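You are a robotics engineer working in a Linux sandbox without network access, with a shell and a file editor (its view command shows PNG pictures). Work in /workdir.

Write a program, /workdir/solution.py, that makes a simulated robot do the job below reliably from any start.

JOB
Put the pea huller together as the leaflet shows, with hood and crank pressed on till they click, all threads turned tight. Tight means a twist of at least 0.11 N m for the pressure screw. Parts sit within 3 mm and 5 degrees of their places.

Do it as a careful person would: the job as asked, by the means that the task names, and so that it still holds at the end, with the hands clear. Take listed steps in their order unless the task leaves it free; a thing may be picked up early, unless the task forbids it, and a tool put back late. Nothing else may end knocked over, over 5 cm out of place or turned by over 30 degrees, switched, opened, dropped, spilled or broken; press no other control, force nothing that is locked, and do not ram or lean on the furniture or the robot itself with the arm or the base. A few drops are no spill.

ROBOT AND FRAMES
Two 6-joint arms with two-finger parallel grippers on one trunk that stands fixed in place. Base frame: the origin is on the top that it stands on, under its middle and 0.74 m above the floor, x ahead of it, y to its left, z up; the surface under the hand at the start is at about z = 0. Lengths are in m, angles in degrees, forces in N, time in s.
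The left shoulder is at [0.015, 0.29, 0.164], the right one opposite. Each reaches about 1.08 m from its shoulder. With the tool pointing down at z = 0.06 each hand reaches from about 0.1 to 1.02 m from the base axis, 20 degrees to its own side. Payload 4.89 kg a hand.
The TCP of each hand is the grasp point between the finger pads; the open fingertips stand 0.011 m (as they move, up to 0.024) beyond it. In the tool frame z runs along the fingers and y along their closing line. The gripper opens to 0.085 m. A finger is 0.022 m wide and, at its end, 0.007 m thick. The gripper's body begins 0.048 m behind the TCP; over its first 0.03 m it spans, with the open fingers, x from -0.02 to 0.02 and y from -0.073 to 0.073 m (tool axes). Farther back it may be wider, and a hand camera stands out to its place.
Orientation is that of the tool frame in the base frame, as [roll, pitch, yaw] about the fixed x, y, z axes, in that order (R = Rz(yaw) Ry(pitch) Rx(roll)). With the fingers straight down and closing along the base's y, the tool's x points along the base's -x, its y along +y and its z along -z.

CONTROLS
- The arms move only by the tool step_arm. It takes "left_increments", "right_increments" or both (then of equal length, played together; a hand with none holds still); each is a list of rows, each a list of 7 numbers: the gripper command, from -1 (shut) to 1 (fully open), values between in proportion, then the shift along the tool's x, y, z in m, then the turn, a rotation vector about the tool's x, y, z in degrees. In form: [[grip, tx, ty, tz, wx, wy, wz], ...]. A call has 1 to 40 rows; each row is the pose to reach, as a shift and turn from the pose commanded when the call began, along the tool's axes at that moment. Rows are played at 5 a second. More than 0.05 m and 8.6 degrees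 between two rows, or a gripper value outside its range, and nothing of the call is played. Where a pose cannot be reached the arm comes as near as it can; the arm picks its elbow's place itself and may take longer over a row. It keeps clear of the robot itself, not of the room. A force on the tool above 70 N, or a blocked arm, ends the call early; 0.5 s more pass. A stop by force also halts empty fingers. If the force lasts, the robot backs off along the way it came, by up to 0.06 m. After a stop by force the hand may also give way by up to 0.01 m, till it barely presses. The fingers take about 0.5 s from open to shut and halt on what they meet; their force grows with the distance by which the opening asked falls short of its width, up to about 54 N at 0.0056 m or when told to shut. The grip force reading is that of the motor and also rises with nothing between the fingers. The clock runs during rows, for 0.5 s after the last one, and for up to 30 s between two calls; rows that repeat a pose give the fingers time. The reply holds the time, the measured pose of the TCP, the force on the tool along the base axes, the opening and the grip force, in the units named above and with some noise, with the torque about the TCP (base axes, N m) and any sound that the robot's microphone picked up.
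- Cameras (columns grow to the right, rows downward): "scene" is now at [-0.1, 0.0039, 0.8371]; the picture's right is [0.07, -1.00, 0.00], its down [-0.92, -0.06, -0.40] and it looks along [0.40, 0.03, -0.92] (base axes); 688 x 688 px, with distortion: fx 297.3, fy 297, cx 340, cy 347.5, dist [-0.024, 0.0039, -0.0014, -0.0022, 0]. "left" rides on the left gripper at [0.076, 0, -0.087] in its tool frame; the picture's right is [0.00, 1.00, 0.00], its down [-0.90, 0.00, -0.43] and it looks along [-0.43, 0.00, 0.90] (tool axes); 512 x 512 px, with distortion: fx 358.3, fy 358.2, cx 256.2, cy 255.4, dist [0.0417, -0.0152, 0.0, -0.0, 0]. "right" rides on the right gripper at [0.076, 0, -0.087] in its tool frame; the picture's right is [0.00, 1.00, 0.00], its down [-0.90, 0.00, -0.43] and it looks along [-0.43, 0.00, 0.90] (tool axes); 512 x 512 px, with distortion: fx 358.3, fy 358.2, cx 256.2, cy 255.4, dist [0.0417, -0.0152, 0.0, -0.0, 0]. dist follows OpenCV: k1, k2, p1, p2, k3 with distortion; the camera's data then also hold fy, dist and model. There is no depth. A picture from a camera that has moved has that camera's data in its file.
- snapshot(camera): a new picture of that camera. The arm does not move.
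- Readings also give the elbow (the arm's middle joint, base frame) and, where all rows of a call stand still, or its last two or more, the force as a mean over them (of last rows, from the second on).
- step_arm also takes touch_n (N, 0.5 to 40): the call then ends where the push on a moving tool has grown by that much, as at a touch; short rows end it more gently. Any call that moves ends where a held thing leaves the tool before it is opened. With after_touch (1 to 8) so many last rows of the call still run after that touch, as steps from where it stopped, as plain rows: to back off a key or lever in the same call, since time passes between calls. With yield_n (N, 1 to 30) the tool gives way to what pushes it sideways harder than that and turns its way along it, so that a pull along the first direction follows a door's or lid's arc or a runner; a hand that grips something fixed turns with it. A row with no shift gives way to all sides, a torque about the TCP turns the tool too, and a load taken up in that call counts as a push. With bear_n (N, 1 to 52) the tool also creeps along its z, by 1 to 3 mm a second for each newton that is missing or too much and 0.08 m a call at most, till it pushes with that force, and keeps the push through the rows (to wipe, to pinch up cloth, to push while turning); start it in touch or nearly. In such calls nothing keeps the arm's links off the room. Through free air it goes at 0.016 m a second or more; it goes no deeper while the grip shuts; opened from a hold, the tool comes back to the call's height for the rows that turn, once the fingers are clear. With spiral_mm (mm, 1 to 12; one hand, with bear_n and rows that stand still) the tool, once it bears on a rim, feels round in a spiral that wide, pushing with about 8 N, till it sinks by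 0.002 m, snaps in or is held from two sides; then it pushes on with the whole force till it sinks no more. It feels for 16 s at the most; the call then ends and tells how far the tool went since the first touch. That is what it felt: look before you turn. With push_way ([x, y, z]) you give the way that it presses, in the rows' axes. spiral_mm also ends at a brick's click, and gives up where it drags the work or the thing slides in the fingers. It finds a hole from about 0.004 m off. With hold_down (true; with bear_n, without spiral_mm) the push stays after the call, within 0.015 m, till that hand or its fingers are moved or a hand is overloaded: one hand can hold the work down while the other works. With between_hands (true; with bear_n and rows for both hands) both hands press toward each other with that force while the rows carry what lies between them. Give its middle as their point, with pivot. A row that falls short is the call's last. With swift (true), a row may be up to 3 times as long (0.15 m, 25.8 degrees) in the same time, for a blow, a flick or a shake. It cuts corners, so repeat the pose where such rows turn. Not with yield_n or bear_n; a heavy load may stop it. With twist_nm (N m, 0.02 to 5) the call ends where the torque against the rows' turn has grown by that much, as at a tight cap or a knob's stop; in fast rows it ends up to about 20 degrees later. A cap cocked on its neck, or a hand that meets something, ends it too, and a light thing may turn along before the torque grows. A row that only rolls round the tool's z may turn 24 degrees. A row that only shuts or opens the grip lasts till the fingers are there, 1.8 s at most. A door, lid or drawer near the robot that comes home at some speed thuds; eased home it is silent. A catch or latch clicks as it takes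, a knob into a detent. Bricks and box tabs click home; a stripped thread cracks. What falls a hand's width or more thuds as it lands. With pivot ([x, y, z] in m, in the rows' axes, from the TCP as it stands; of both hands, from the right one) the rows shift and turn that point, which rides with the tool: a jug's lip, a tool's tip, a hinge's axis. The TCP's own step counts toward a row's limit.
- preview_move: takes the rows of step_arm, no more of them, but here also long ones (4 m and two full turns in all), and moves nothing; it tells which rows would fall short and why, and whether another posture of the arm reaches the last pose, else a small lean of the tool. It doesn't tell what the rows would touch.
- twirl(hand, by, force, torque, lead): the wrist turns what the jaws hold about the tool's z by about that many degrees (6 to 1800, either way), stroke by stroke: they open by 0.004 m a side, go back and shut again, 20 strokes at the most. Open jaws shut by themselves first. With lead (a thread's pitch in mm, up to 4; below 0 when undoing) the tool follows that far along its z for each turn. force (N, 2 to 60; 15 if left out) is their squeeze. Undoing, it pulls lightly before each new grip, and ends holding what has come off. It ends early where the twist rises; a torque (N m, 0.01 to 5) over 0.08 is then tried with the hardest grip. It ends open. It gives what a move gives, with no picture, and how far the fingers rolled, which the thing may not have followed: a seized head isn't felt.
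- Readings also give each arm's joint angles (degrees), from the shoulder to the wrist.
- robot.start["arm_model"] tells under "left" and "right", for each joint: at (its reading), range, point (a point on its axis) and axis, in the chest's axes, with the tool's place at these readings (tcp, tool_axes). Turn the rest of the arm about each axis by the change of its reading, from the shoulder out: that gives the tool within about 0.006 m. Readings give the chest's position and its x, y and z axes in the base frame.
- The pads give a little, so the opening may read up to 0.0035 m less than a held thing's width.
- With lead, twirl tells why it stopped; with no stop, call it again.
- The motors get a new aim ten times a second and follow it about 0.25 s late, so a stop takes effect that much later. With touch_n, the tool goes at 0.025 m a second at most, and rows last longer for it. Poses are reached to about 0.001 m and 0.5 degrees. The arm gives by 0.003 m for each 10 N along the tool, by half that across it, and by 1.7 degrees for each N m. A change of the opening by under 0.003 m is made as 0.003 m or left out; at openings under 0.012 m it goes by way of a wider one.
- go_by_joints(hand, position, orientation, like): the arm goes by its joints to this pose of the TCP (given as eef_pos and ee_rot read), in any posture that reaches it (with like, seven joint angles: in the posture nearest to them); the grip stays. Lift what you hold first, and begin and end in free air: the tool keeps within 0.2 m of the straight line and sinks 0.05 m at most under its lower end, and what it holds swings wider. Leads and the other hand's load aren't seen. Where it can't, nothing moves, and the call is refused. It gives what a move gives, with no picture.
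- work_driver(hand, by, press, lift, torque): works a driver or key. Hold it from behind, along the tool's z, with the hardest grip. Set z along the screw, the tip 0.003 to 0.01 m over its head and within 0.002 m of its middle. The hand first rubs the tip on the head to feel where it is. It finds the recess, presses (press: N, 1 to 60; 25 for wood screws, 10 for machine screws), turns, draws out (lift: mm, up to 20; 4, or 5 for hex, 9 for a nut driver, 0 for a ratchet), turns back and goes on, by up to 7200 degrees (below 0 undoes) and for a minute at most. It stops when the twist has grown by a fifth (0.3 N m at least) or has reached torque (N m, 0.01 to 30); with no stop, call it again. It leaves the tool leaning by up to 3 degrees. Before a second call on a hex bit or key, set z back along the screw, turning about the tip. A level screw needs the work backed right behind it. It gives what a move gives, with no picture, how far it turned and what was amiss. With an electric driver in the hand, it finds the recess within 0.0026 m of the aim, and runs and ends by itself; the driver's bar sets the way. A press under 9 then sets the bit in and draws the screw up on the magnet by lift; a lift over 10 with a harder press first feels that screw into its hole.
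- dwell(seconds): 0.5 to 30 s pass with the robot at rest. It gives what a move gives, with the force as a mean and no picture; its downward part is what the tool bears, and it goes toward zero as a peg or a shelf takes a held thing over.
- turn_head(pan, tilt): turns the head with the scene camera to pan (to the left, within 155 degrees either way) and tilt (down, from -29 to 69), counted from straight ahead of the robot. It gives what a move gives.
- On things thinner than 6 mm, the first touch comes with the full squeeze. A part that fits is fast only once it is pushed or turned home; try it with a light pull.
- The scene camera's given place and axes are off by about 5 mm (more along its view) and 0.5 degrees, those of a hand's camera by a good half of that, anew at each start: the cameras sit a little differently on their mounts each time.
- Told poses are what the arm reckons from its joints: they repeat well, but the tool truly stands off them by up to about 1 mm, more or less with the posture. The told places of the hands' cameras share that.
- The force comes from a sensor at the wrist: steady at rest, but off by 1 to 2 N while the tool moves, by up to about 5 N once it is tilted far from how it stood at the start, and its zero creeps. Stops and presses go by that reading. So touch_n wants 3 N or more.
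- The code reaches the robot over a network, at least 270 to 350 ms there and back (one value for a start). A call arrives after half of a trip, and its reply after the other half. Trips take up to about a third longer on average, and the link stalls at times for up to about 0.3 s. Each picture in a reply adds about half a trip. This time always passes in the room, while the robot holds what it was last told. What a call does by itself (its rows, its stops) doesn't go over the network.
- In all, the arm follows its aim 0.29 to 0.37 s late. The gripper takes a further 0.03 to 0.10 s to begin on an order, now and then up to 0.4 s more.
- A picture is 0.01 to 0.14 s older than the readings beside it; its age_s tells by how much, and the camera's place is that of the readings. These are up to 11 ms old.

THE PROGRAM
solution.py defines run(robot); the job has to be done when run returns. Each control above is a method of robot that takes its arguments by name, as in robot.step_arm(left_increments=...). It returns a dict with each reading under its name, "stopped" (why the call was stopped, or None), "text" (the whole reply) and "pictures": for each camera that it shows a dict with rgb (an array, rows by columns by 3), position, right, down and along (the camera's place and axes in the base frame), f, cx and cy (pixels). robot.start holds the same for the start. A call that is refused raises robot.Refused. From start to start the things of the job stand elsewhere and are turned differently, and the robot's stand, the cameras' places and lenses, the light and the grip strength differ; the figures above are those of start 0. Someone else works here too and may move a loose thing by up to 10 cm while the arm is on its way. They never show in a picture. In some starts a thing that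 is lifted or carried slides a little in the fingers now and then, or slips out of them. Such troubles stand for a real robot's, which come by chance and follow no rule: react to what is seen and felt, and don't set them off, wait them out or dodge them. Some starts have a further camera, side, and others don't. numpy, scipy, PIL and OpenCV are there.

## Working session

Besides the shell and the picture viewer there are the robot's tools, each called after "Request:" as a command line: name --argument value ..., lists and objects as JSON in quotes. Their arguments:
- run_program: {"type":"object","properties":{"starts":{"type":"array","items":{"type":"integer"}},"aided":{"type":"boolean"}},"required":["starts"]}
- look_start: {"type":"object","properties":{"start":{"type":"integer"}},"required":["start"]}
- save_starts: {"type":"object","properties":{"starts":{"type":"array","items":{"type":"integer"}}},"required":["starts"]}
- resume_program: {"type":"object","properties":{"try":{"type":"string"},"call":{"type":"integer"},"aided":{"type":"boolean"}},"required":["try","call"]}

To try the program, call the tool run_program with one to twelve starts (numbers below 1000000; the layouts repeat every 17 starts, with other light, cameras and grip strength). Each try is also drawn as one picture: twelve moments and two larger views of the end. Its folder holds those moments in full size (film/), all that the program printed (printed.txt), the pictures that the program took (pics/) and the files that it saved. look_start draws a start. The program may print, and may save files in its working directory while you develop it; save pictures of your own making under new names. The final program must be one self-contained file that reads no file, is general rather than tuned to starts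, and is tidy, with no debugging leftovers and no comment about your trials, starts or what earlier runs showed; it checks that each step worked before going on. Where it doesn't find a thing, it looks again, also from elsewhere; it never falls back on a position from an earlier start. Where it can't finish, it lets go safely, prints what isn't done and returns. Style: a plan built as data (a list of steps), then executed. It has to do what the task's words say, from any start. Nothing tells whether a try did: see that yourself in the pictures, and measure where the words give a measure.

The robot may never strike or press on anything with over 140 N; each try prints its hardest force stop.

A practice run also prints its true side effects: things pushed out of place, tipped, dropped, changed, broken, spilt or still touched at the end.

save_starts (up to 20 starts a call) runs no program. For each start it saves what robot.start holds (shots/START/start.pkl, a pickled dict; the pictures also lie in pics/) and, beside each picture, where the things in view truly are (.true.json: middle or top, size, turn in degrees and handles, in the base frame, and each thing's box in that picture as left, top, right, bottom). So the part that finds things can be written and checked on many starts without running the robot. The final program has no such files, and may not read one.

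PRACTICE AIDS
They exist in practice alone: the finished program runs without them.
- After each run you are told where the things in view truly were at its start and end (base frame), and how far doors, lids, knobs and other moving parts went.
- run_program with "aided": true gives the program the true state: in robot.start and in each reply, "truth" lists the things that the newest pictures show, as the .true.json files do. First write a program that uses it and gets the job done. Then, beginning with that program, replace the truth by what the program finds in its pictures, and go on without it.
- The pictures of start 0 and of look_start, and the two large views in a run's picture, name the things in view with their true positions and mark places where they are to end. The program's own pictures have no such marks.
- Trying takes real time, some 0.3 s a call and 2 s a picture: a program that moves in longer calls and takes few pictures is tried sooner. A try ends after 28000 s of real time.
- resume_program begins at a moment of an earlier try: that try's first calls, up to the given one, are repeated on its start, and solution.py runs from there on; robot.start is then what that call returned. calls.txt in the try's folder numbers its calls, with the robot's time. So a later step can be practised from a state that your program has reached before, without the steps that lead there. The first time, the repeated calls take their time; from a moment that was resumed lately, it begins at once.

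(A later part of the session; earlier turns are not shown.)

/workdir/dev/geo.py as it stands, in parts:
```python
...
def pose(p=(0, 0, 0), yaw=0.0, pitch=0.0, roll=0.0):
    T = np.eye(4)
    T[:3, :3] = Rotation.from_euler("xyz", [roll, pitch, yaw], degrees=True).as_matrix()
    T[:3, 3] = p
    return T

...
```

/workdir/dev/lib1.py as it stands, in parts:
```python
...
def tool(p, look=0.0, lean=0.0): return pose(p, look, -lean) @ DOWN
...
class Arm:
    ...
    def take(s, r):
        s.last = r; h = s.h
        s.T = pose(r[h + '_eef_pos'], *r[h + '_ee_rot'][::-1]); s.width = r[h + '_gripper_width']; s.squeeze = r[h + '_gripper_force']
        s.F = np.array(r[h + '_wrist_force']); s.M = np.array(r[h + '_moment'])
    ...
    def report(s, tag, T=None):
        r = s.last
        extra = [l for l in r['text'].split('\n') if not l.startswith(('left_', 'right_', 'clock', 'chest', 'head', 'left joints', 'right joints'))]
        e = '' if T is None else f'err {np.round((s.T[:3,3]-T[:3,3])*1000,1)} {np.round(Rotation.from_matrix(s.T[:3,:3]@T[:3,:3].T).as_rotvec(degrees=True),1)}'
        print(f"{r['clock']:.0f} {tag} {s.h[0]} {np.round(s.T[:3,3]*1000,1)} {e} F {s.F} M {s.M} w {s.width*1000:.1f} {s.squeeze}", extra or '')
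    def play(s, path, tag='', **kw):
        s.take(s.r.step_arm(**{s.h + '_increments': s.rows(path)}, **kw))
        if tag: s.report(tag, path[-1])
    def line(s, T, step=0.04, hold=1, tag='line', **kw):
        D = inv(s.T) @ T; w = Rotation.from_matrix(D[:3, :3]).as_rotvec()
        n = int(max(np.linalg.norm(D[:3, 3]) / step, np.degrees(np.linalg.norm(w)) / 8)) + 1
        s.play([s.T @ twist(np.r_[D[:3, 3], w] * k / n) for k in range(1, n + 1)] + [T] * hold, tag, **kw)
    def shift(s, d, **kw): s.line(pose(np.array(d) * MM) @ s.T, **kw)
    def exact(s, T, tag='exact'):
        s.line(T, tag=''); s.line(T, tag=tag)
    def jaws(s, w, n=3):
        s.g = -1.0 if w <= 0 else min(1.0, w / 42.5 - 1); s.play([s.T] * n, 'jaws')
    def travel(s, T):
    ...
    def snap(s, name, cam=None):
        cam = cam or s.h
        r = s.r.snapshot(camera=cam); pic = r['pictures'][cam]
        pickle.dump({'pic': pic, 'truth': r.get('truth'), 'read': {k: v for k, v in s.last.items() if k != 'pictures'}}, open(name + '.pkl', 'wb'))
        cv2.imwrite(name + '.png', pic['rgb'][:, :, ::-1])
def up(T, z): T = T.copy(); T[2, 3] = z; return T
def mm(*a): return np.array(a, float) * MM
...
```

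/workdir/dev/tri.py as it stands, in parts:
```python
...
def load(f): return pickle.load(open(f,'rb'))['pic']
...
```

Request:
resume_program --try "008_start0" --call 208 --aided true

```text
start 0: the program ran to its end; ended at 632 s after 42 calls; force stops 0; side effects: ps crank is still touched; picture: runs/009_start0/film.png
truly, at the start (base frame, m): pea pan middle [0.246, 0.16, 0.018], turned -86.0 degrees; white drive roller middle [0.299, -0.25, 0.023], turned 70.0 degrees; black rubber roller middle [0.364, -0.243, 0.023], turned 11.0 degrees; bearing block middle [0.213, -0.363, 0.015], turned 111.0 degrees; bearing block middle [0.428, -0.282, 0.015], turned -21.0 degrees; feed chute middle [0.262, 0.349, 0.019], turned 98.0 degrees; huller hood middle [0.392, 0.342, 0.013], turned 86.0 degrees; pressure screw middle [0.441, -0.356, 0.014], turned 170.0 degrees; huller crank middle [0.159, -0.176, 0.01], turned 15.0 degrees; huller leaflet middle [0.56, 0.096, 0.133], turned -89.0 degrees; roller rest middle [0.332, -0.24, 0.007], turned -94.0 degrees; screw holder middle [0.315, -0.365, 0.009], turned 0.0 degrees
truly, at the end (base frame, m): pea pan middle [0.202, 0.001, 0.026], turned -90.0 degrees; white drive roller middle [0.29, -0.011, 0.08], turned 0.0 degrees; black rubber roller middle [0.29, 0.0, 0.11], turned -180.0 degrees; feed chute middle [0.235, 0.0, 0.086], turned -90.0 degrees; huller hood middle [0.29, 0.0, 0.141], turned 90.0 degrees; pressure screw middle [0.29, 0.057, 0.161], turned 61.0 degrees; pressure screw middle [0.29, -0.057, 0.161], turned 174.0 degrees; huller crank middle [0.319, -0.108, 0.08], turned 0.0 degrees; roller rest middle [0.333, -0.24, 0.007], turned -94.0 degrees; screw holder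 middle [0.315, -0.365, 0.009], turned 0.0 degrees; huller leaflet middle [0.56, 0.096, 0.133], turned -89.0 degrees
-0.2 -0.1 -1.1] [-0.3 -0.2 -0.2] F [0.  0.8 0.2] M [-0.13 -0.01  0.02] w 49.6 0.1 
517 jaws l [  80.8 -276.1   37.1] err [0.  0.  0.2] [0. 0. 0.] F [-0.1  0.1 -0.2] M [-0.05  0.    0.02] w 25.5 53.8 
519 line l [  80.6 -275.6   67.3] err [-0.2  0.5  0.2] [0. 0. 0.] F [ 0.   0.4 -1.5] M [-0.07  0.02  0.  ] w 25.5 54.2 
522 line l [  80.9 -276.5  260. ] err [-0.1 -0.5  0. ] [ 0.1 -0.2 -0.2] F [ 0.2  0.2 -1. ] M [-0.04  0.04  0.  ] w 25.5 53.8 
525 travel l [289.3  57.1 259.5] err [-1.2  0.3 -0.5] [0.1 0.4 0.3] F [ 0.2 -0.1 -0.4] M [0.01 0.02 0.01] w 25.5 53.4 
528 exact l [289.9  56.7 198. ] err [-0.6 -0.1  0. ] [-0.1 -0.2  0. ] F [ 0.2  0.4 -0.2] M [-0.09  0.03  0.02] w 25.5 53.8 
530 touch l [290.1  56.5 189.9] err [-0.4 -0.3 16.9] [-0.1 -0.3  0. ] F [ 0.2  0.1 -0.2] M [-0.07 -0.05  0.04] w 25.5 53.7 ["stopped in row 6 (left hand): the force on the tool changed by as much as was asked; the commanded pose now lies on the row's line, as far along as the tool got"]
595 twirl l [290.4  56.7 183.8]  F [ 0.2  0.6 -0.2] M [-0.09  0.03  0.02] w 37.5 0.1 ['fingers rolled: 1000.0', 'strokes: 7']
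597 line l [290.5  56.7 259.9] err [ 0.1  0.  -0.1] [0. 0. 0.] F [ 0.5  0.5 -0.8] M [-0.09  0.08 -0.01] w 50.4 0.0 
607 travel l [ 190.  -183.1  260.3] err [ 0.1 -0.5  0.3] [-0.1 -0.1 -0.1] F [ 0.9  0.8 -0.5] M [-0.12  0.15  0.03] w 45.6 0.1 
613 line l [ 189.7 -182.4   27.4] err [-0.2  0.2  0.4] [-0.2 -0.1 -0.2] F [0.9 0.4 0.1] M [-0.07  0.13  0.02] w 45.6 0.0 
615 jaws l [ 189.7 -182.4   27.3] err [ 0.   0.  -0.1] [0. 0. 0.] F [0.8 0.7 0.3] M [-0.1   0.1   0.02] w 19.9 53.3 
618 line l [ 189.5 -182.8   57.3] err [-0.2 -0.4 -0. ] [0. 0. 0.] F [ 0.4  0.7 -1.2] M [-0.1   0.06  0.  ] w 19.9 53.6 
620 line l [ 190.3 -182.9  259.8] err [ 0.4 -0.3 -0.2] [-0.1 -0.1 -0.2] F [ 0.5  0.4 -1.1] M [-0.06  0.07  0.  ] w 19.9 53.6 
622 travel l [ 345.2 -151.   259.8] err [-0.3  0.2 -0.2] [0.3 0.  0.1] F [ 0.   1.3 -0.8] M [-0.22  0.    0.01] w 19.9 53.7 
624 line l [ 345.7 -151.4   96.7] err [ 0.2 -0.2 -0.3] [-0.   0.1  0.2] F [0.4 0.9 0. ] M [-0.15  0.05  0.02] w 19.9 53.9 
627 exact l [ 345.2 -147.4   97. ] err [-0.3 -0.2  0. ] [-0.1 -0.   0.2] F [ 0.4  0.2 -1.1] M [-0.06  0.05  0.02] w 19.9 53.8 
632 slip l [ 346.1 -122.7   97.3] err [  0.6 -11.5   0.3] [-0.1 -0.   0.3] F [ 0.3 -0.7 -0.7] M [-0.08  0.07  0.1 ] w 19.9 53.7 ["stopped in row 16 (left hand): the force on the tool changed by as much as was asked; the commanded pose now lies on the row's line, as far along as the tool got"]
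```

```bash
cd /workdir && tail -5 runs/009_start0/calls.txt; python3 dev/mont.py runs/009_start0/{screw2_pre,tw,crank_pre,crank_grip,crank_front,crank_on}.png -o tmp/m.jpg -c 3
```

```text
246 625.7 s step_arm
247 627.1 s step_arm
248 627.4 s snapshot
249 631.5 s step_arm
250 631.8 s snapshot
```

View /workdir/tmp/m.jpg

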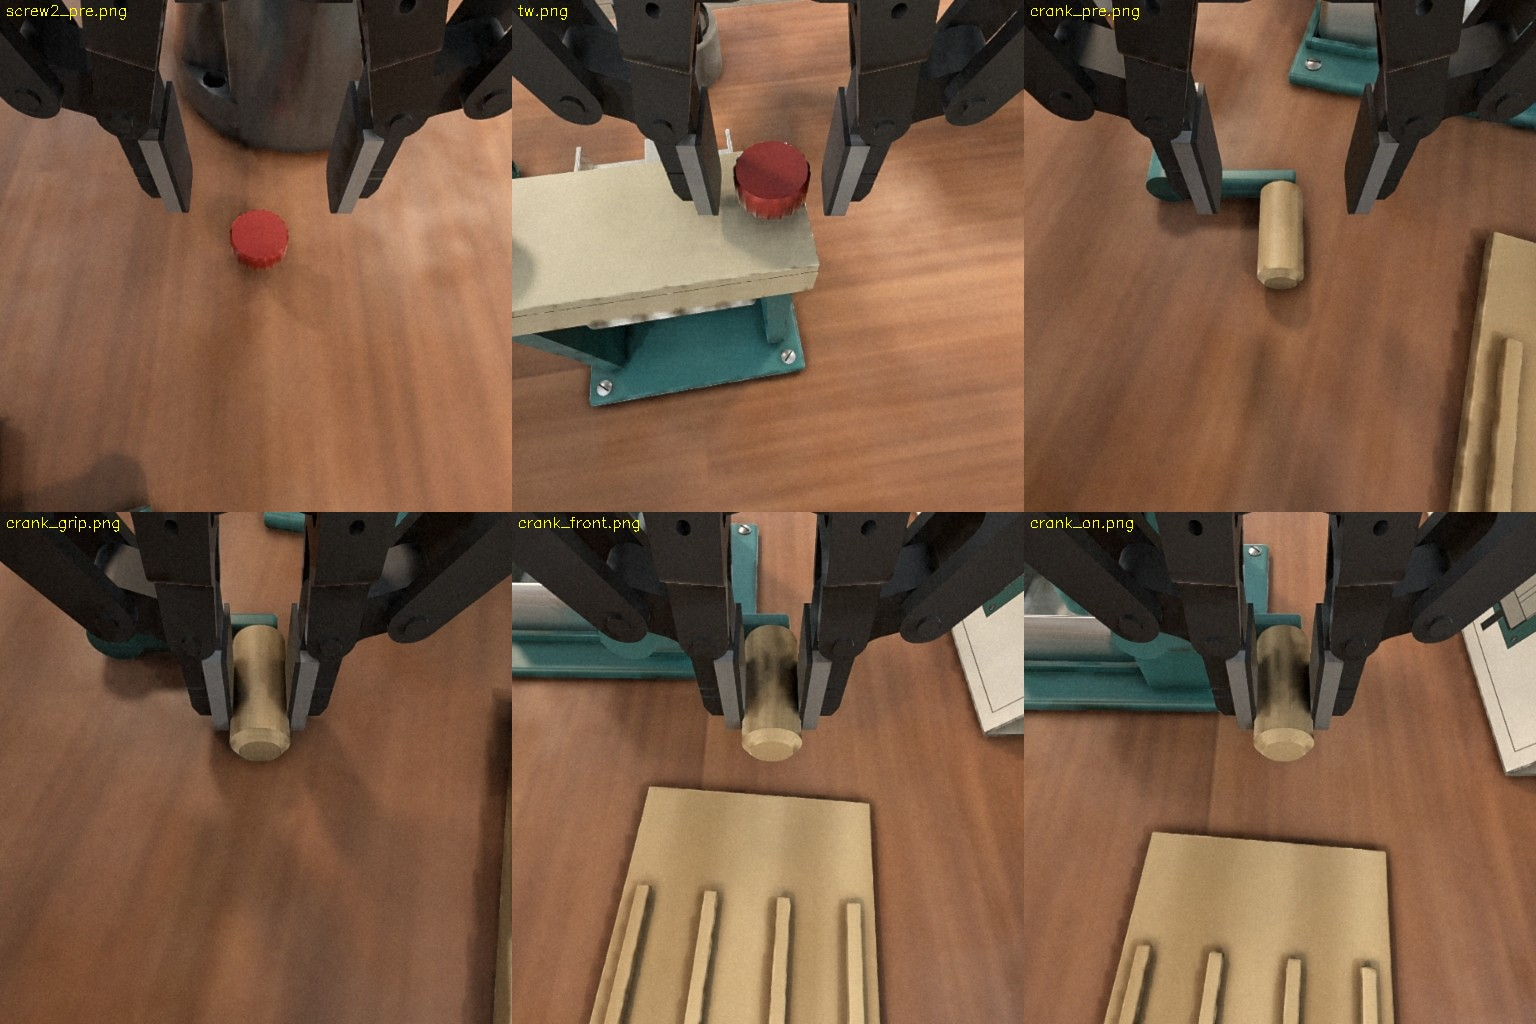

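```bash
cd /workdir && cat > dev/e9.py <<'E'
F = pose((0.2905, -0.0002, 0))
def tr(a, name):
    a.snap(name); d = pickle.load(open(name + '.pkl', 'rb'))
    print([(t['name'], t['centre'], t['yaw'], t['tilt'], t['foot_top_z']) for t in d['truth'] if t['name'] in ('huller crank', 'white drive roller')])
def run(robot):
    L, R = Arm(robot, 'left'), Arm(robot, 'right')
    T0 = L.T.copy()
    for k in range(6):
        a = np.radians(np.linspace(15 * k, 15 * k + 15, 5)[1:])
        L.play([pose(mm(55 * np.cos(t) - 55, 0, -55 * np.sin(t))) @ T0 for t in a], 'arc'); tr(L, f'arc{k}')
    L.jaws(36); tr(L, 'free')
    L.line(up(L.T, 0.12)); L.jaws(0)
    P = F @ tool(mm(0, -112, 96), 90)
    L.line(up(P, 0.12)); L.exact(P); tr(L, 'before')
    L.line(pose(mm(0, 10, 0)) @ P, step=0.002, touch_n=5, tag='touch'); tr(L, 'touch')
    for f in (10, 15, 20, 25, 30, 35, 40, 45, 50):
        L.play([L.T] * 6, f'bear{f}', bear_n=f, push_way=[-1, 0, 0])
        if 'heard' in L.last['text']: break
    tr(L, 'pressed')
    L.shift((0, -25, 0)); L.g = 1.0; L.line(up(L.T, 0.2)); L.travel(F @ tool(mm(0, -130, 150), 90, 30)); tr(L, 'end')
    L.line(up(L.T, 0.26)); L.g = 50 / 42.5 - 1
    P = F @ tool(mm(0, 57, 185), -90)
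    L.travel(up(P, 0.26)); L.exact(P)
    for tq in (0.16, 0.16, 0.22, 0.28, 0.34, 0.4, 0.5):
        L.take(robot.twirl(hand='left', by=360, force=15, torque=tq, lead=2)); L.report(f'twirl {tq}')
        if 'heard' in L.last['text']: break
    L.line(up(L.T, 0.26))
E
cat dev/geo.py dev/lib1.py dev/e9.py > solution.py
```

```text
(no output)
```

Request:
resume_program --try "009_start0" --call 249 --aided true

```text
start 0: the program ran to its end; ended at 786 s after 44 calls; force stops 0; side effects: none; picture: runs/010_start0/film.png
truly, at the start (base frame, m): pea pan middle [0.246, 0.16, 0.018], turned -86.0 degrees; white drive roller middle [0.299, -0.25, 0.023], turned 70.0 degrees; black rubber roller middle [0.364, -0.243, 0.023], turned 11.0 degrees; bearing block middle [0.213, -0.363, 0.015], turned 111.0 degrees; bearing block middle [0.428, -0.282, 0.015], turned -21.0 degrees; feed chute middle [0.262, 0.349, 0.019], turned 98.0 degrees; huller hood middle [0.392, 0.342, 0.013], turned 86.0 degrees; pressure screw middle [0.441, -0.356, 0.014], turned 170.0 degrees; huller crank middle [0.159, -0.176, 0.01], turned 15.0 degrees; huller leaflet middle [0.56, 0.096, 0.133], turned -89.0 degrees; roller rest middle [0.332, -0.24, 0.007], turned -94.0 degrees; screw holder middle [0.315, -0.365, 0.009], turned 0.0 degrees
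truly, at the end (base frame, m): pea pan middle [0.202, 0.001, 0.026], turned -90.0 degrees; white drive roller middle [0.29, -0.011, 0.08], turned 180.0 degrees; black rubber roller middle [0.29, 0.0, 0.11], turned 0.0 degrees; bearing block middle [0.29, -0.057, 0.131], turned -90.0 degrees; feed chute middle [0.235, 0.0, 0.086], turned -90.0 degrees; huller hood middle [0.29, 0.0, 0.141], turned 90.0 degrees; pressure screw middle [0.29, 0.057, 0.161], turned -19.0 degrees; pressure screw middle [0.29, -0.057, 0.161], turned 174.0 degrees; huller crank middle [0.29, -0.107, 0.053], turned 0.0 degrees; huller leaflet middle [0.56, 0.096, 0.133], turned -89.0 degrees; roller rest middle [0.333, -0.24, 0.007], turned -94.0 degrees
.02] w 0.0 43.7 ['heard: snap']
[('white drive roller', [0.29, -0.011, 0.08], -180.0, 90, [0.061, 0.099]), ('huller crank', [0.29, -0.107, 0.053], -5.0, 90, [0.015, 0.091])]
669 line l [ 290.7 -124.1   95.3] err [ 0.3  6.7 -2.1] [1.2 0.2 0.1] F [ 0.1  1.4 -0.4] M [-0.21  0.04  0.01] w 0.0 43.4 
670 line l [ 290.5 -124.   200. ] err [-0.2  0.1  0. ] [-0.2 -0.1  0. ] F [ 0.1  0.6 -0.9] M [-0.09  0.03  0.01] w 85.1 0.1 
672 travel l [ 289.7 -129.9  150.3] err [-0.8  0.3  0.3] [0.3 0.  0.1] F [ 1.   2.4 -0.9] M [-0.24  0.11  0.12] w 85.1 0.1 
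[('white drive roller', [0.29, -0.011, 0.08], 180.0, 90, [0.061, 0.099]), ('huller crank', [0.29, -0.107, 0.053], 0.0, 90, [0.015, 0.09])]
675 line l [ 290.6 -130.   260.1] err [ 0.9 -0.1  0.1] [0. 0. 0.] F [ 0.7  2.2 -1.5] M [-0.17  0.08  0.08] w 85.1 0.1 
682 travel l [290.6  57.2 260.3] err [0.1 0.4 0.3] [-0.  -0.2 -0.3] F [ 0.5  0.2 -0.5] M [-0.03  0.08  0.03] w 50.4 0.1 
685 exact l [291.4  56.7 184.9] err [ 0.9 -0.1 -0.1] [-0.2  0.  -0.2] F [0.  0.6 0.1] M [-0.09  0.02  0.02] w 50.4 0.1 
700 twirl 0.16 l [290.2  56.7 184. ]  F [0.1 0.9 0.1] M [-0.14  0.03  0.03] w 37.5 0.0 ['fingers rolled: 61.0', 'strokes: 3', 'stopped: the twist at the wrist rose to the torque asked for']
722 twirl 0.16 l [290.4  56.7 183.7]  F [ 0.1  1.1 -0.1] M [-0.17  0.02  0.02] w 37.5 0.1 ['fingers rolled: 0.0', 'strokes: 2', 'stopped: the twist at the wrist rose to the torque asked for']
734 twirl 0.22 l [290.5  56.7 183.5]  F [ 0.6  0.9 -0.7] M [-0.14  0.08  0.03] w 36.7 0.0 ['fingers rolled: 5.0', 'strokes: 2', 'stopped: the twist at the wrist rose to the torque asked for']
747 twirl 0.28 l [290.7  56.5 183.3]  F [ 0.7  1.1 -0.2] M [-0.15  0.1   0.02] w 37.5 0.0 ['fingers rolled: 5.0', 'strokes: 2', 'stopped: the twist at the wrist rose to the torque asked for']
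760 twirl 0.34 l [290.7  55.9 182.8]  F [ 0.   1.  -0.6] M [-0.14  0.02  0.02] w 36.7 0.1 ['fingers rolled: 5.0', 'strokes: 2', 'stopped: the twist at the wrist rose to the torque asked for']
772 twirl 0.4 l [290.6  55.7 182.7]  F [ 0.3  0.9 -0.2] M [-0.14  0.04  0.02] w 37.5 0.1 ['fingers rolled: 5.0', 'strokes: 2', 'stopped: the twist at the wrist rose to the torque asked for']
784 twirl 0.5 l [290.3  55.6 182.7]  F [0.5 1.3 0. ] M [-0.2   0.08  0.01] w 37.5 0.0 ['fingers rolled: 7.0', 'strokes: 2', 'stopped: the twist at the wrist rose to the torque asked for']
786 line l [290.3  55.7 260.7] err [0.  0.1 0.7] [ 0.  -0.1  0.1] F [ 0.6  1.  -0.8] M [-0.16  0.09  0.01] w 49.6 0.0
```

```bash
cd /workdir && cut -c1-250 runs/010_start0/printed.txt; python3 dev/mont.py runs/010_start0/{arc2,arc5,free,before,pressed,end}.png -o tmp/m.jpg -c 3
```

```text
633 arc l [ 344.1 -122.9   84.9] err [-0.1 -0.1  1.7] [ 0.1  0.4 -0.1] F [1.8 0.1 4.8] M [-0.11  0.31  0.05] w 19.6 53.5 
[('white drive roller', [0.29, -0.011, 0.08], 0.0, 90, [0.062, 0.097]), ('huller crank', [0.317, -0.109, 0.074], 0.0, 90, [0.057, 0.091])]
636 arc l [ 339.4 -123.2   69.9] err [ 0.7 -0.4  0. ] [ 0.1  0.  -0.3] F [ 3.6 -2.   4.1] M [-0.08  0.32  0.  ] w 19.6 53.4 
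[('white drive roller', [0.29, -0.011, 0.08], 0.0, 90, [0.065, 0.095]), ('huller crank', [0.314, -0.109, 0.068], 0.0, 91, [0.043, 0.093])]
638 arc l [ 333.3 -123.3   58.9] err [ 3.3 -0.5  0.4] [-0.1  0.2 -0.6] F [13.  -4.4  3.1] M [-0.19  0.58 -0.24] w 19.6 53.4 
[('white drive roller', [0.29, -0.011, 0.08], 179.0, 90, [0.063, 0.097]), ('huller crank', [0.311, -0.109, 0.063], 0.0, 91, [0.033, 0.094])]
640 arc l [ 317.6 -123.    46. ] err [-1.  -0.2 -3.8] [ 0.2  0.  -0.2] F [13.9 -8.4 -8.1] M [-0.12  0.44 -0.48] w 19.6 53.4 
[('white drive roller', [0.29, -0.011, 0.08], -179.0, 90, [0.062, 0.099]), ('huller crank', [0.303, -0.109, 0.058], -1.0, 90, [0.021, 0.095])]
642 arc l [ 303.6 -122.9   42.4] err [-1.7 -0.1 -1.9] [ 0.2  0.  -0.2] F [ 8.9 -6.7 -7.9] M [-0.11  0.3  -0.4 ] w 19.6 53.8 
[('white drive roller', [0.29, -0.011, 0.081], -178.0, 89, [0.062, 0.1]), ('huller crank', [0.296, -0.109, 0.056], -2.0, 89, [0.016, 0.095])]
644 arc l [ 291.6 -122.9   41.7] err [ 0.5 -0.1 -0.7] [ 0.4  0.4 -0.2] F [ 7.6 -4.1 -4.2] M [ 0.07  0.5  -0.34] w 19.9 53.8 
[('white drive roller', [0.29, -0.011, 0.081], -179.0, 90, [0.061, 0.1]), ('huller crank', [0.29, -0.109, 0.054], -12.0, 89, [0.016, 0.093])]
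648 jaws l [ 291.4 -122.9   41.8] err [-0.2  0.   0.1] [ 0.1 -0.2  0.1] F [ 0.5  0.7 -0.6] M [-0.11  0.08  0.02] w 36.1 0.1 
[('white drive roller', [0.29, -0.011, 0.08], 180.0, 90, [0.061, 0.099]), ('huller crank', [0.29, -0.109, 0.052], 22.0, 91, [0.013, 0.09])]
650 line l [ 288.3 -120.5  123.6] err [-3.1  2.4  3.6] [-0.8 -0.7  1.1] F [ 0.2  0.5 -0.9] M [-0.09  0.02  0.  ] w 36.1 0.1 
651 jaws l [ 288.3 -120.6  123.5] err [ 0.  -0.1 -0.1] [ 0.1  0.  -0. ] F [ 0.2  0.7 -0.9] M [-0.12  0.02 -0.01] w 0.0 43.1 
653 line l [ 290.6 -112.1  119.7] err [ 0.1  0.1 -0.3] [-0.4 -0.   0.3] F [ 0.5  0.6 -0.3] M [-0.1   0.07  0.02] w 0.0 43.5 
656 exact l [ 290.8 -112.4   96.3] err [ 0.3 -0.2  0.3] [ 0.1 -0.  -0.2] F [ 0.3  0.9 -0.1] M [-0.15  0.05  0.03] w 0.0 42.9 
[('white drive roller', [0.29, -0.011, 0.08], 180.0, 90, [0.061, 0.099]), ('huller crank', [0.29, -0.109, 0.052], 22.0, 91, [0.013, 0.09])]
658 touch l [ 290.2 -107.5   96.3] err [-0.3 -5.3  0.3] [-0.1  0.  -0.2] F [ 0.2 -0.6 -0.5] M [-0.04  0.03  0.01] w 0.0 43.2 ["stopped in row 5 (left hand): the force on the tool changed by as much as was asked; the commanded pose now lies on the row
[('white drive roller', [0.29, -0.011, 0.08], 180.0, 90, [0.061, 0.099]), ('huller crank', [0.29, -0.108, 0.052], 0.0, 90, [0.014, 0.09])]
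660 bear10 l [ 290.  -107.2   96.4] err [-0.2  0.3  0.1] [-0.4 -0.1  0.4] F [  0.6 -10.    0.3] M [-0.18  0.01  0.  ] w 0.0 43.6 
662 bear15 l [ 290.4 -107.    96.6] err [0.4 0.2 0.2] [-0.2 -0.  -0.1] F [  1.  -13.5   0. ] M [-0.26  0.01 -0.01] w 0.0 43.5 
665 bear20 l [ 290.1 -107.2   97. ] err [-0.3 -0.2  0.4] [-0.2 -0.  -0. ] F [  1.5 -20.2   0. ] M [-0.32  0.03 -0.01] w 0.0 43.5 
667 bear25 l [ 290.4 -105.8   97.4] err [0.3 1.4 0.4] [-0.2 -0.1  0. ] F [  1.5 -24.    0. ] M [-0.39  0.   -0.02] w 0.0 43.7 ['heard: snap']
[('white drive roller', [0.29, -0.011, 0.08], -180.0, 90, [0.061, 0.099]), ('huller crank', [0.29, -0.107, 0.053], -5.0, 90, [0.015, 0.091])]
669 line l [ 290.7 -124.1   95.3] err [ 0.3  6.7 -2.1] [1.2 0.2 0.1] F [ 0.1  1.4 -0.4] M [-0.21  0.04  0.01] w 0.0 43.4 
670 line l [ 290.5 -124.   200. ] err [-0.2  0.1  0. ] [-0.2 -0.1  0. ] F [ 0.1  0.6 -0.9] M [-0.09  0.03  0.01] w 85.1 0.1 
672 travel l [ 289.7 -129.9  150.3] err [-0.8  0.3  0.3] [0.3 0.  0.1] F [ 1.   2.4 -0.9] M [-0.24  0.11  0.12] w 85.1 0.1 
[('white drive roller', [0.29, -0.011, 0.08], 180.0, 90, [0.061, 0.099]), ('huller crank', [0.29, -0.107, 0.053], 0.0, 90, [0.015, 0.09])]
675 line l [ 290.6 -130.   260.1] err [ 0.9 -0.1  0.1] [0. 0. 0.] F [ 0.7  2.2 -1.5] M [-0.17  0.08  0.08] w 85.1 0.1 
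682 travel l [290.6  57.2 260.3] err [0.1 0.4 0.3] [-0.  -0.2 -0.3] F [ 0.5  0.2 -0.5] M [-0.03  0.08  0.03] w 50.4 0.1 
685 exact l [291.4  56.7 184.9] err [ 0.9 -0.1 -0.1] [-0.2  0.  -0.2] F [0.  0.6 0.1] M [-0.09  0.02  0.02] w 50.4 0.1 
700 twirl 0.16 l [290.2  56.7 184. ]  F [0.1 0.9 0.1] M [-0.14  0.03  0.03] w 37.5 0.0 ['fingers rolled: 61.0', 'strokes: 3', 'stopped: the twist at the wrist rose to the torque asked for']
722 twirl 0.16 l [290.4  56.7 183.7]  F [ 0.1  1.1 -0.1] M [-0.17  0.02  0.02] w 37.5 0.1 ['fingers rolled: 0.0', 'strokes: 2', 'stopped: the twist at the wrist rose to the torque asked for']
734 twirl 0.22 l [290.5  56.7 183.5]  F [ 0.6  0.9 -0.7] M [-0.14  0.08  0.03] w 36.7 0.0 ['fingers rolled: 5.0', 'strokes: 2', 'stopped: the twist at the wrist rose to the torque asked for']
747 twirl 0.28 l [290.7  56.5 183.3]  F [ 0.7  1.1 -0.2] M [-0.15  0.1   0.02] w 37.5 0.0 ['fingers rolled: 5.0', 'strokes: 2', 'stopped: the twist at the wrist rose to the torque asked for']
760 twirl 0.34 l [290.7  55.9 182.8]  F [ 0.   1.  -0.6] M [-0.14  0.02  0.02] w 36.7 0.1 ['fingers rolled: 5.0', 'strokes: 2', 'stopped: the twist at the wrist rose to the torque asked for']
772 twirl 0.4 l [290.6  55.7 182.7]  F [ 0.3  0.9 -0.2] M [-0.14  0.04  0.02] w 37.5 0.1 ['fingers rolled: 5.0', 'strokes: 2', 'stopped: the twist at the wrist rose to the torque asked for']
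784 twirl 0.5 l [290.3  55.6 182.7]  F [0.5 1.3 0. ] M [-0.2   0.08  0.01] w 37.5 0.0 ['fingers rolled: 7.0', 'strokes: 2', 'stopped: the twist at the wrist rose to the torque asked for']
786 line l [290.3  55.7 260.7] err [0.  0.1 0.7] [ 0.  -0.1  0.1] F [ 0.6  1.  -0.8] M [-0.16  0.09  0.01] w 49.6 0.0 
```

View /workdir/tmp/m.jpg

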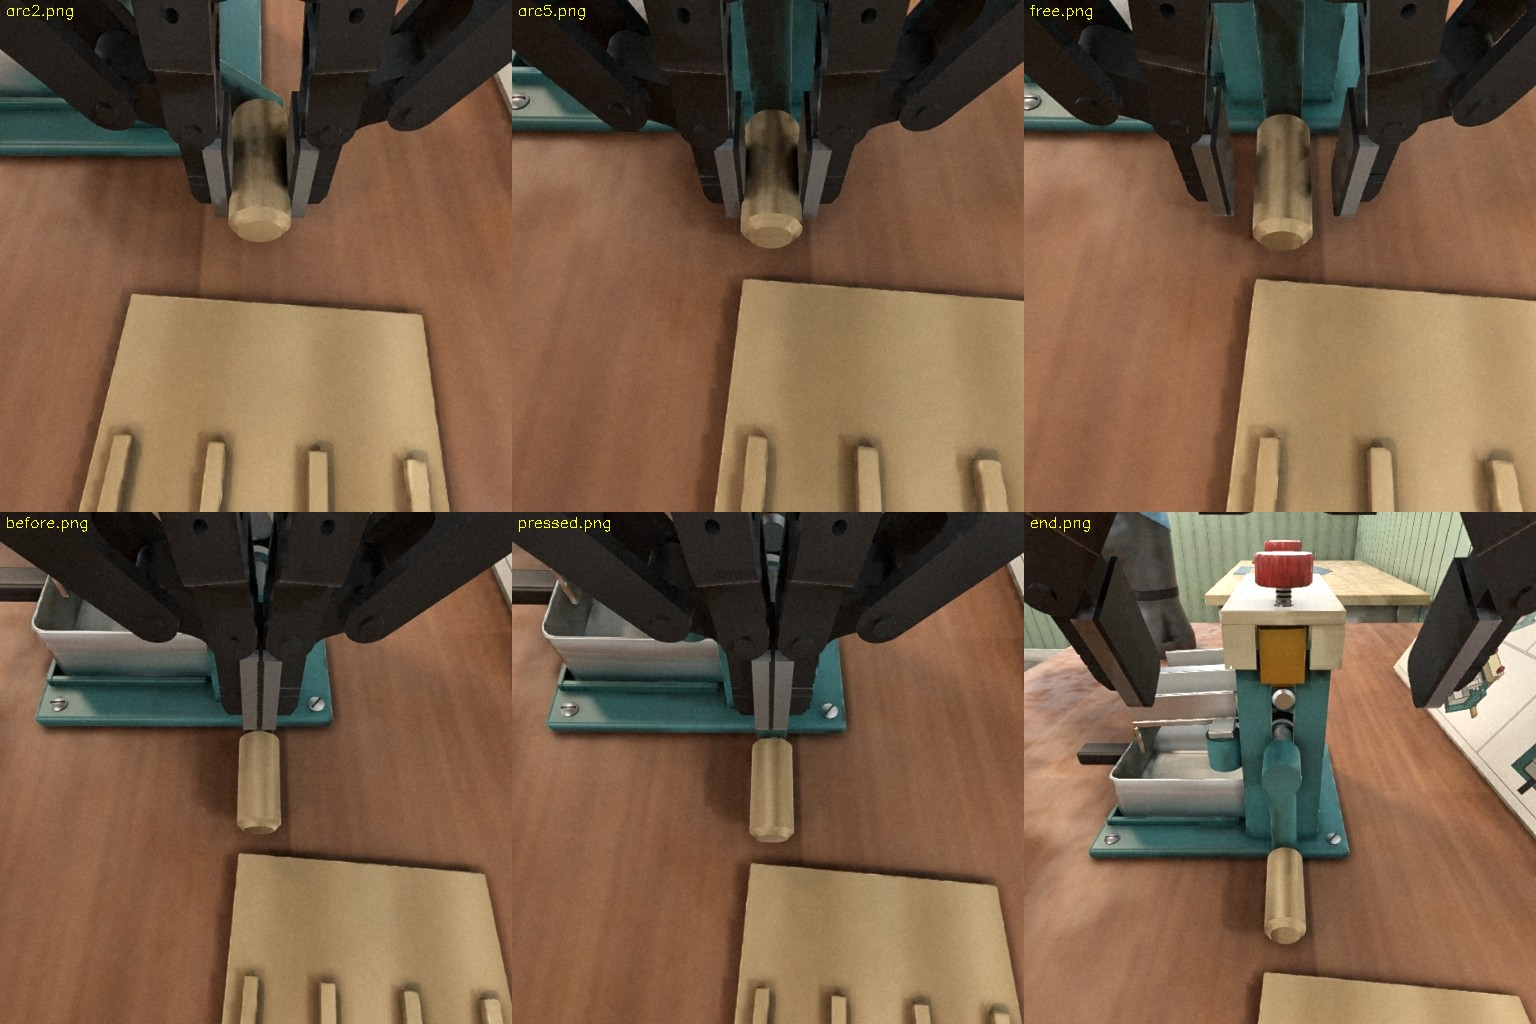

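Request:
save_starts --starts '[17,18,19,20,21,22,23,24,25,26,27,28,29,30,31,32,33]'

```text
shots/17: start.pkl, pics/000_scene.true.json, pics/000_right.true.json, pics/000_left.true.json
shots/18: start.pkl, pics/000_scene.true.json, pics/000_right.true.json, pics/000_left.true.json, pics/000_side.true.json
shots/19: start.pkl, pics/000_scene.true.json, pics/000_right.true.json, pics/000_left.true.json
shots/20: start.pkl, pics/000_scene.true.json, pics/000_right.true.json, pics/000_left.true.json, pics/000_side.true.json
shots/21: start.pkl, pics/000_scene.true.json, pics/000_right.true.json, pics/000_left.true.json
shots/22: start.pkl, pics/000_scene.true.json, pics/000_right.true.json, pics/000_left.true.json
shots/23: start.pkl, pics/000_scene.true.json, pics/000_right.true.json, pics/000_left.true.json
shots/24: start.pkl, pics/000_scene.true.json, pics/000_right.true.json, pics/000_left.true.json
shots/25: start.pkl, pics/000_scene.true.json, pics/000_right.true.json, pics/000_left.true.json
shots/26: start.pkl, pics/000_scene.true.json, pics/000_right.true.json, pics/000_left.true.json
shots/27: start.pkl, pics/000_scene.true.json, pics/000_right.true.json, pics/000_left.true.json
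shots/28: start.pkl, pics/000_scene.true.json, pics/000_right.true.json, pics/000_left.true.json
shots/29: start.pkl, pics/000_scene.true.json, pics/000_right.true.json, pics/000_left.true.json
shots/30: start.pkl, pics/000_scene.true.json, pics/000_right.true.json, pics/000_left.true.json
shots/31: start.pkl, pics/000_scene.true.json, pics/000_right.true.json, pics/000_left.true.json
shots/32: start.pkl, pics/000_scene.true.json, pics/000_right.true.json, pics/000_left.true.json
shots/33: start.pkl, pics/000_scene.true.json, pics/000_right.true.json, pics/000_left.true.json
```

```bash
cd /workdir && python3 - <<'E'
import cv2,numpy as np
def tile(k):
    i=cv2.imread(f'shots/{k}/pics/000_scene.png')[240:480,150:540].copy()
    cv2.putText(i,str(k),(5,20),0,0.7,(0,255,255),2); return i
ims=[tile(k) for k in list(range(17))+[17,18,19]]
cv2.imwrite('tmp/m.jpg',np.vstack([np.hstack(ims[r:r+4]) for r in range(0,20,4)]),[1,92])
ims=[tile(k) for k in list(range(20,34))+[0,0]]
cv2.imwrite('tmp/n.jpg',np.vstack([np.hstack(ims[r:r+4]) for r in range(0,16,4)]),[1,92])
E
```

```text
(no output)
```

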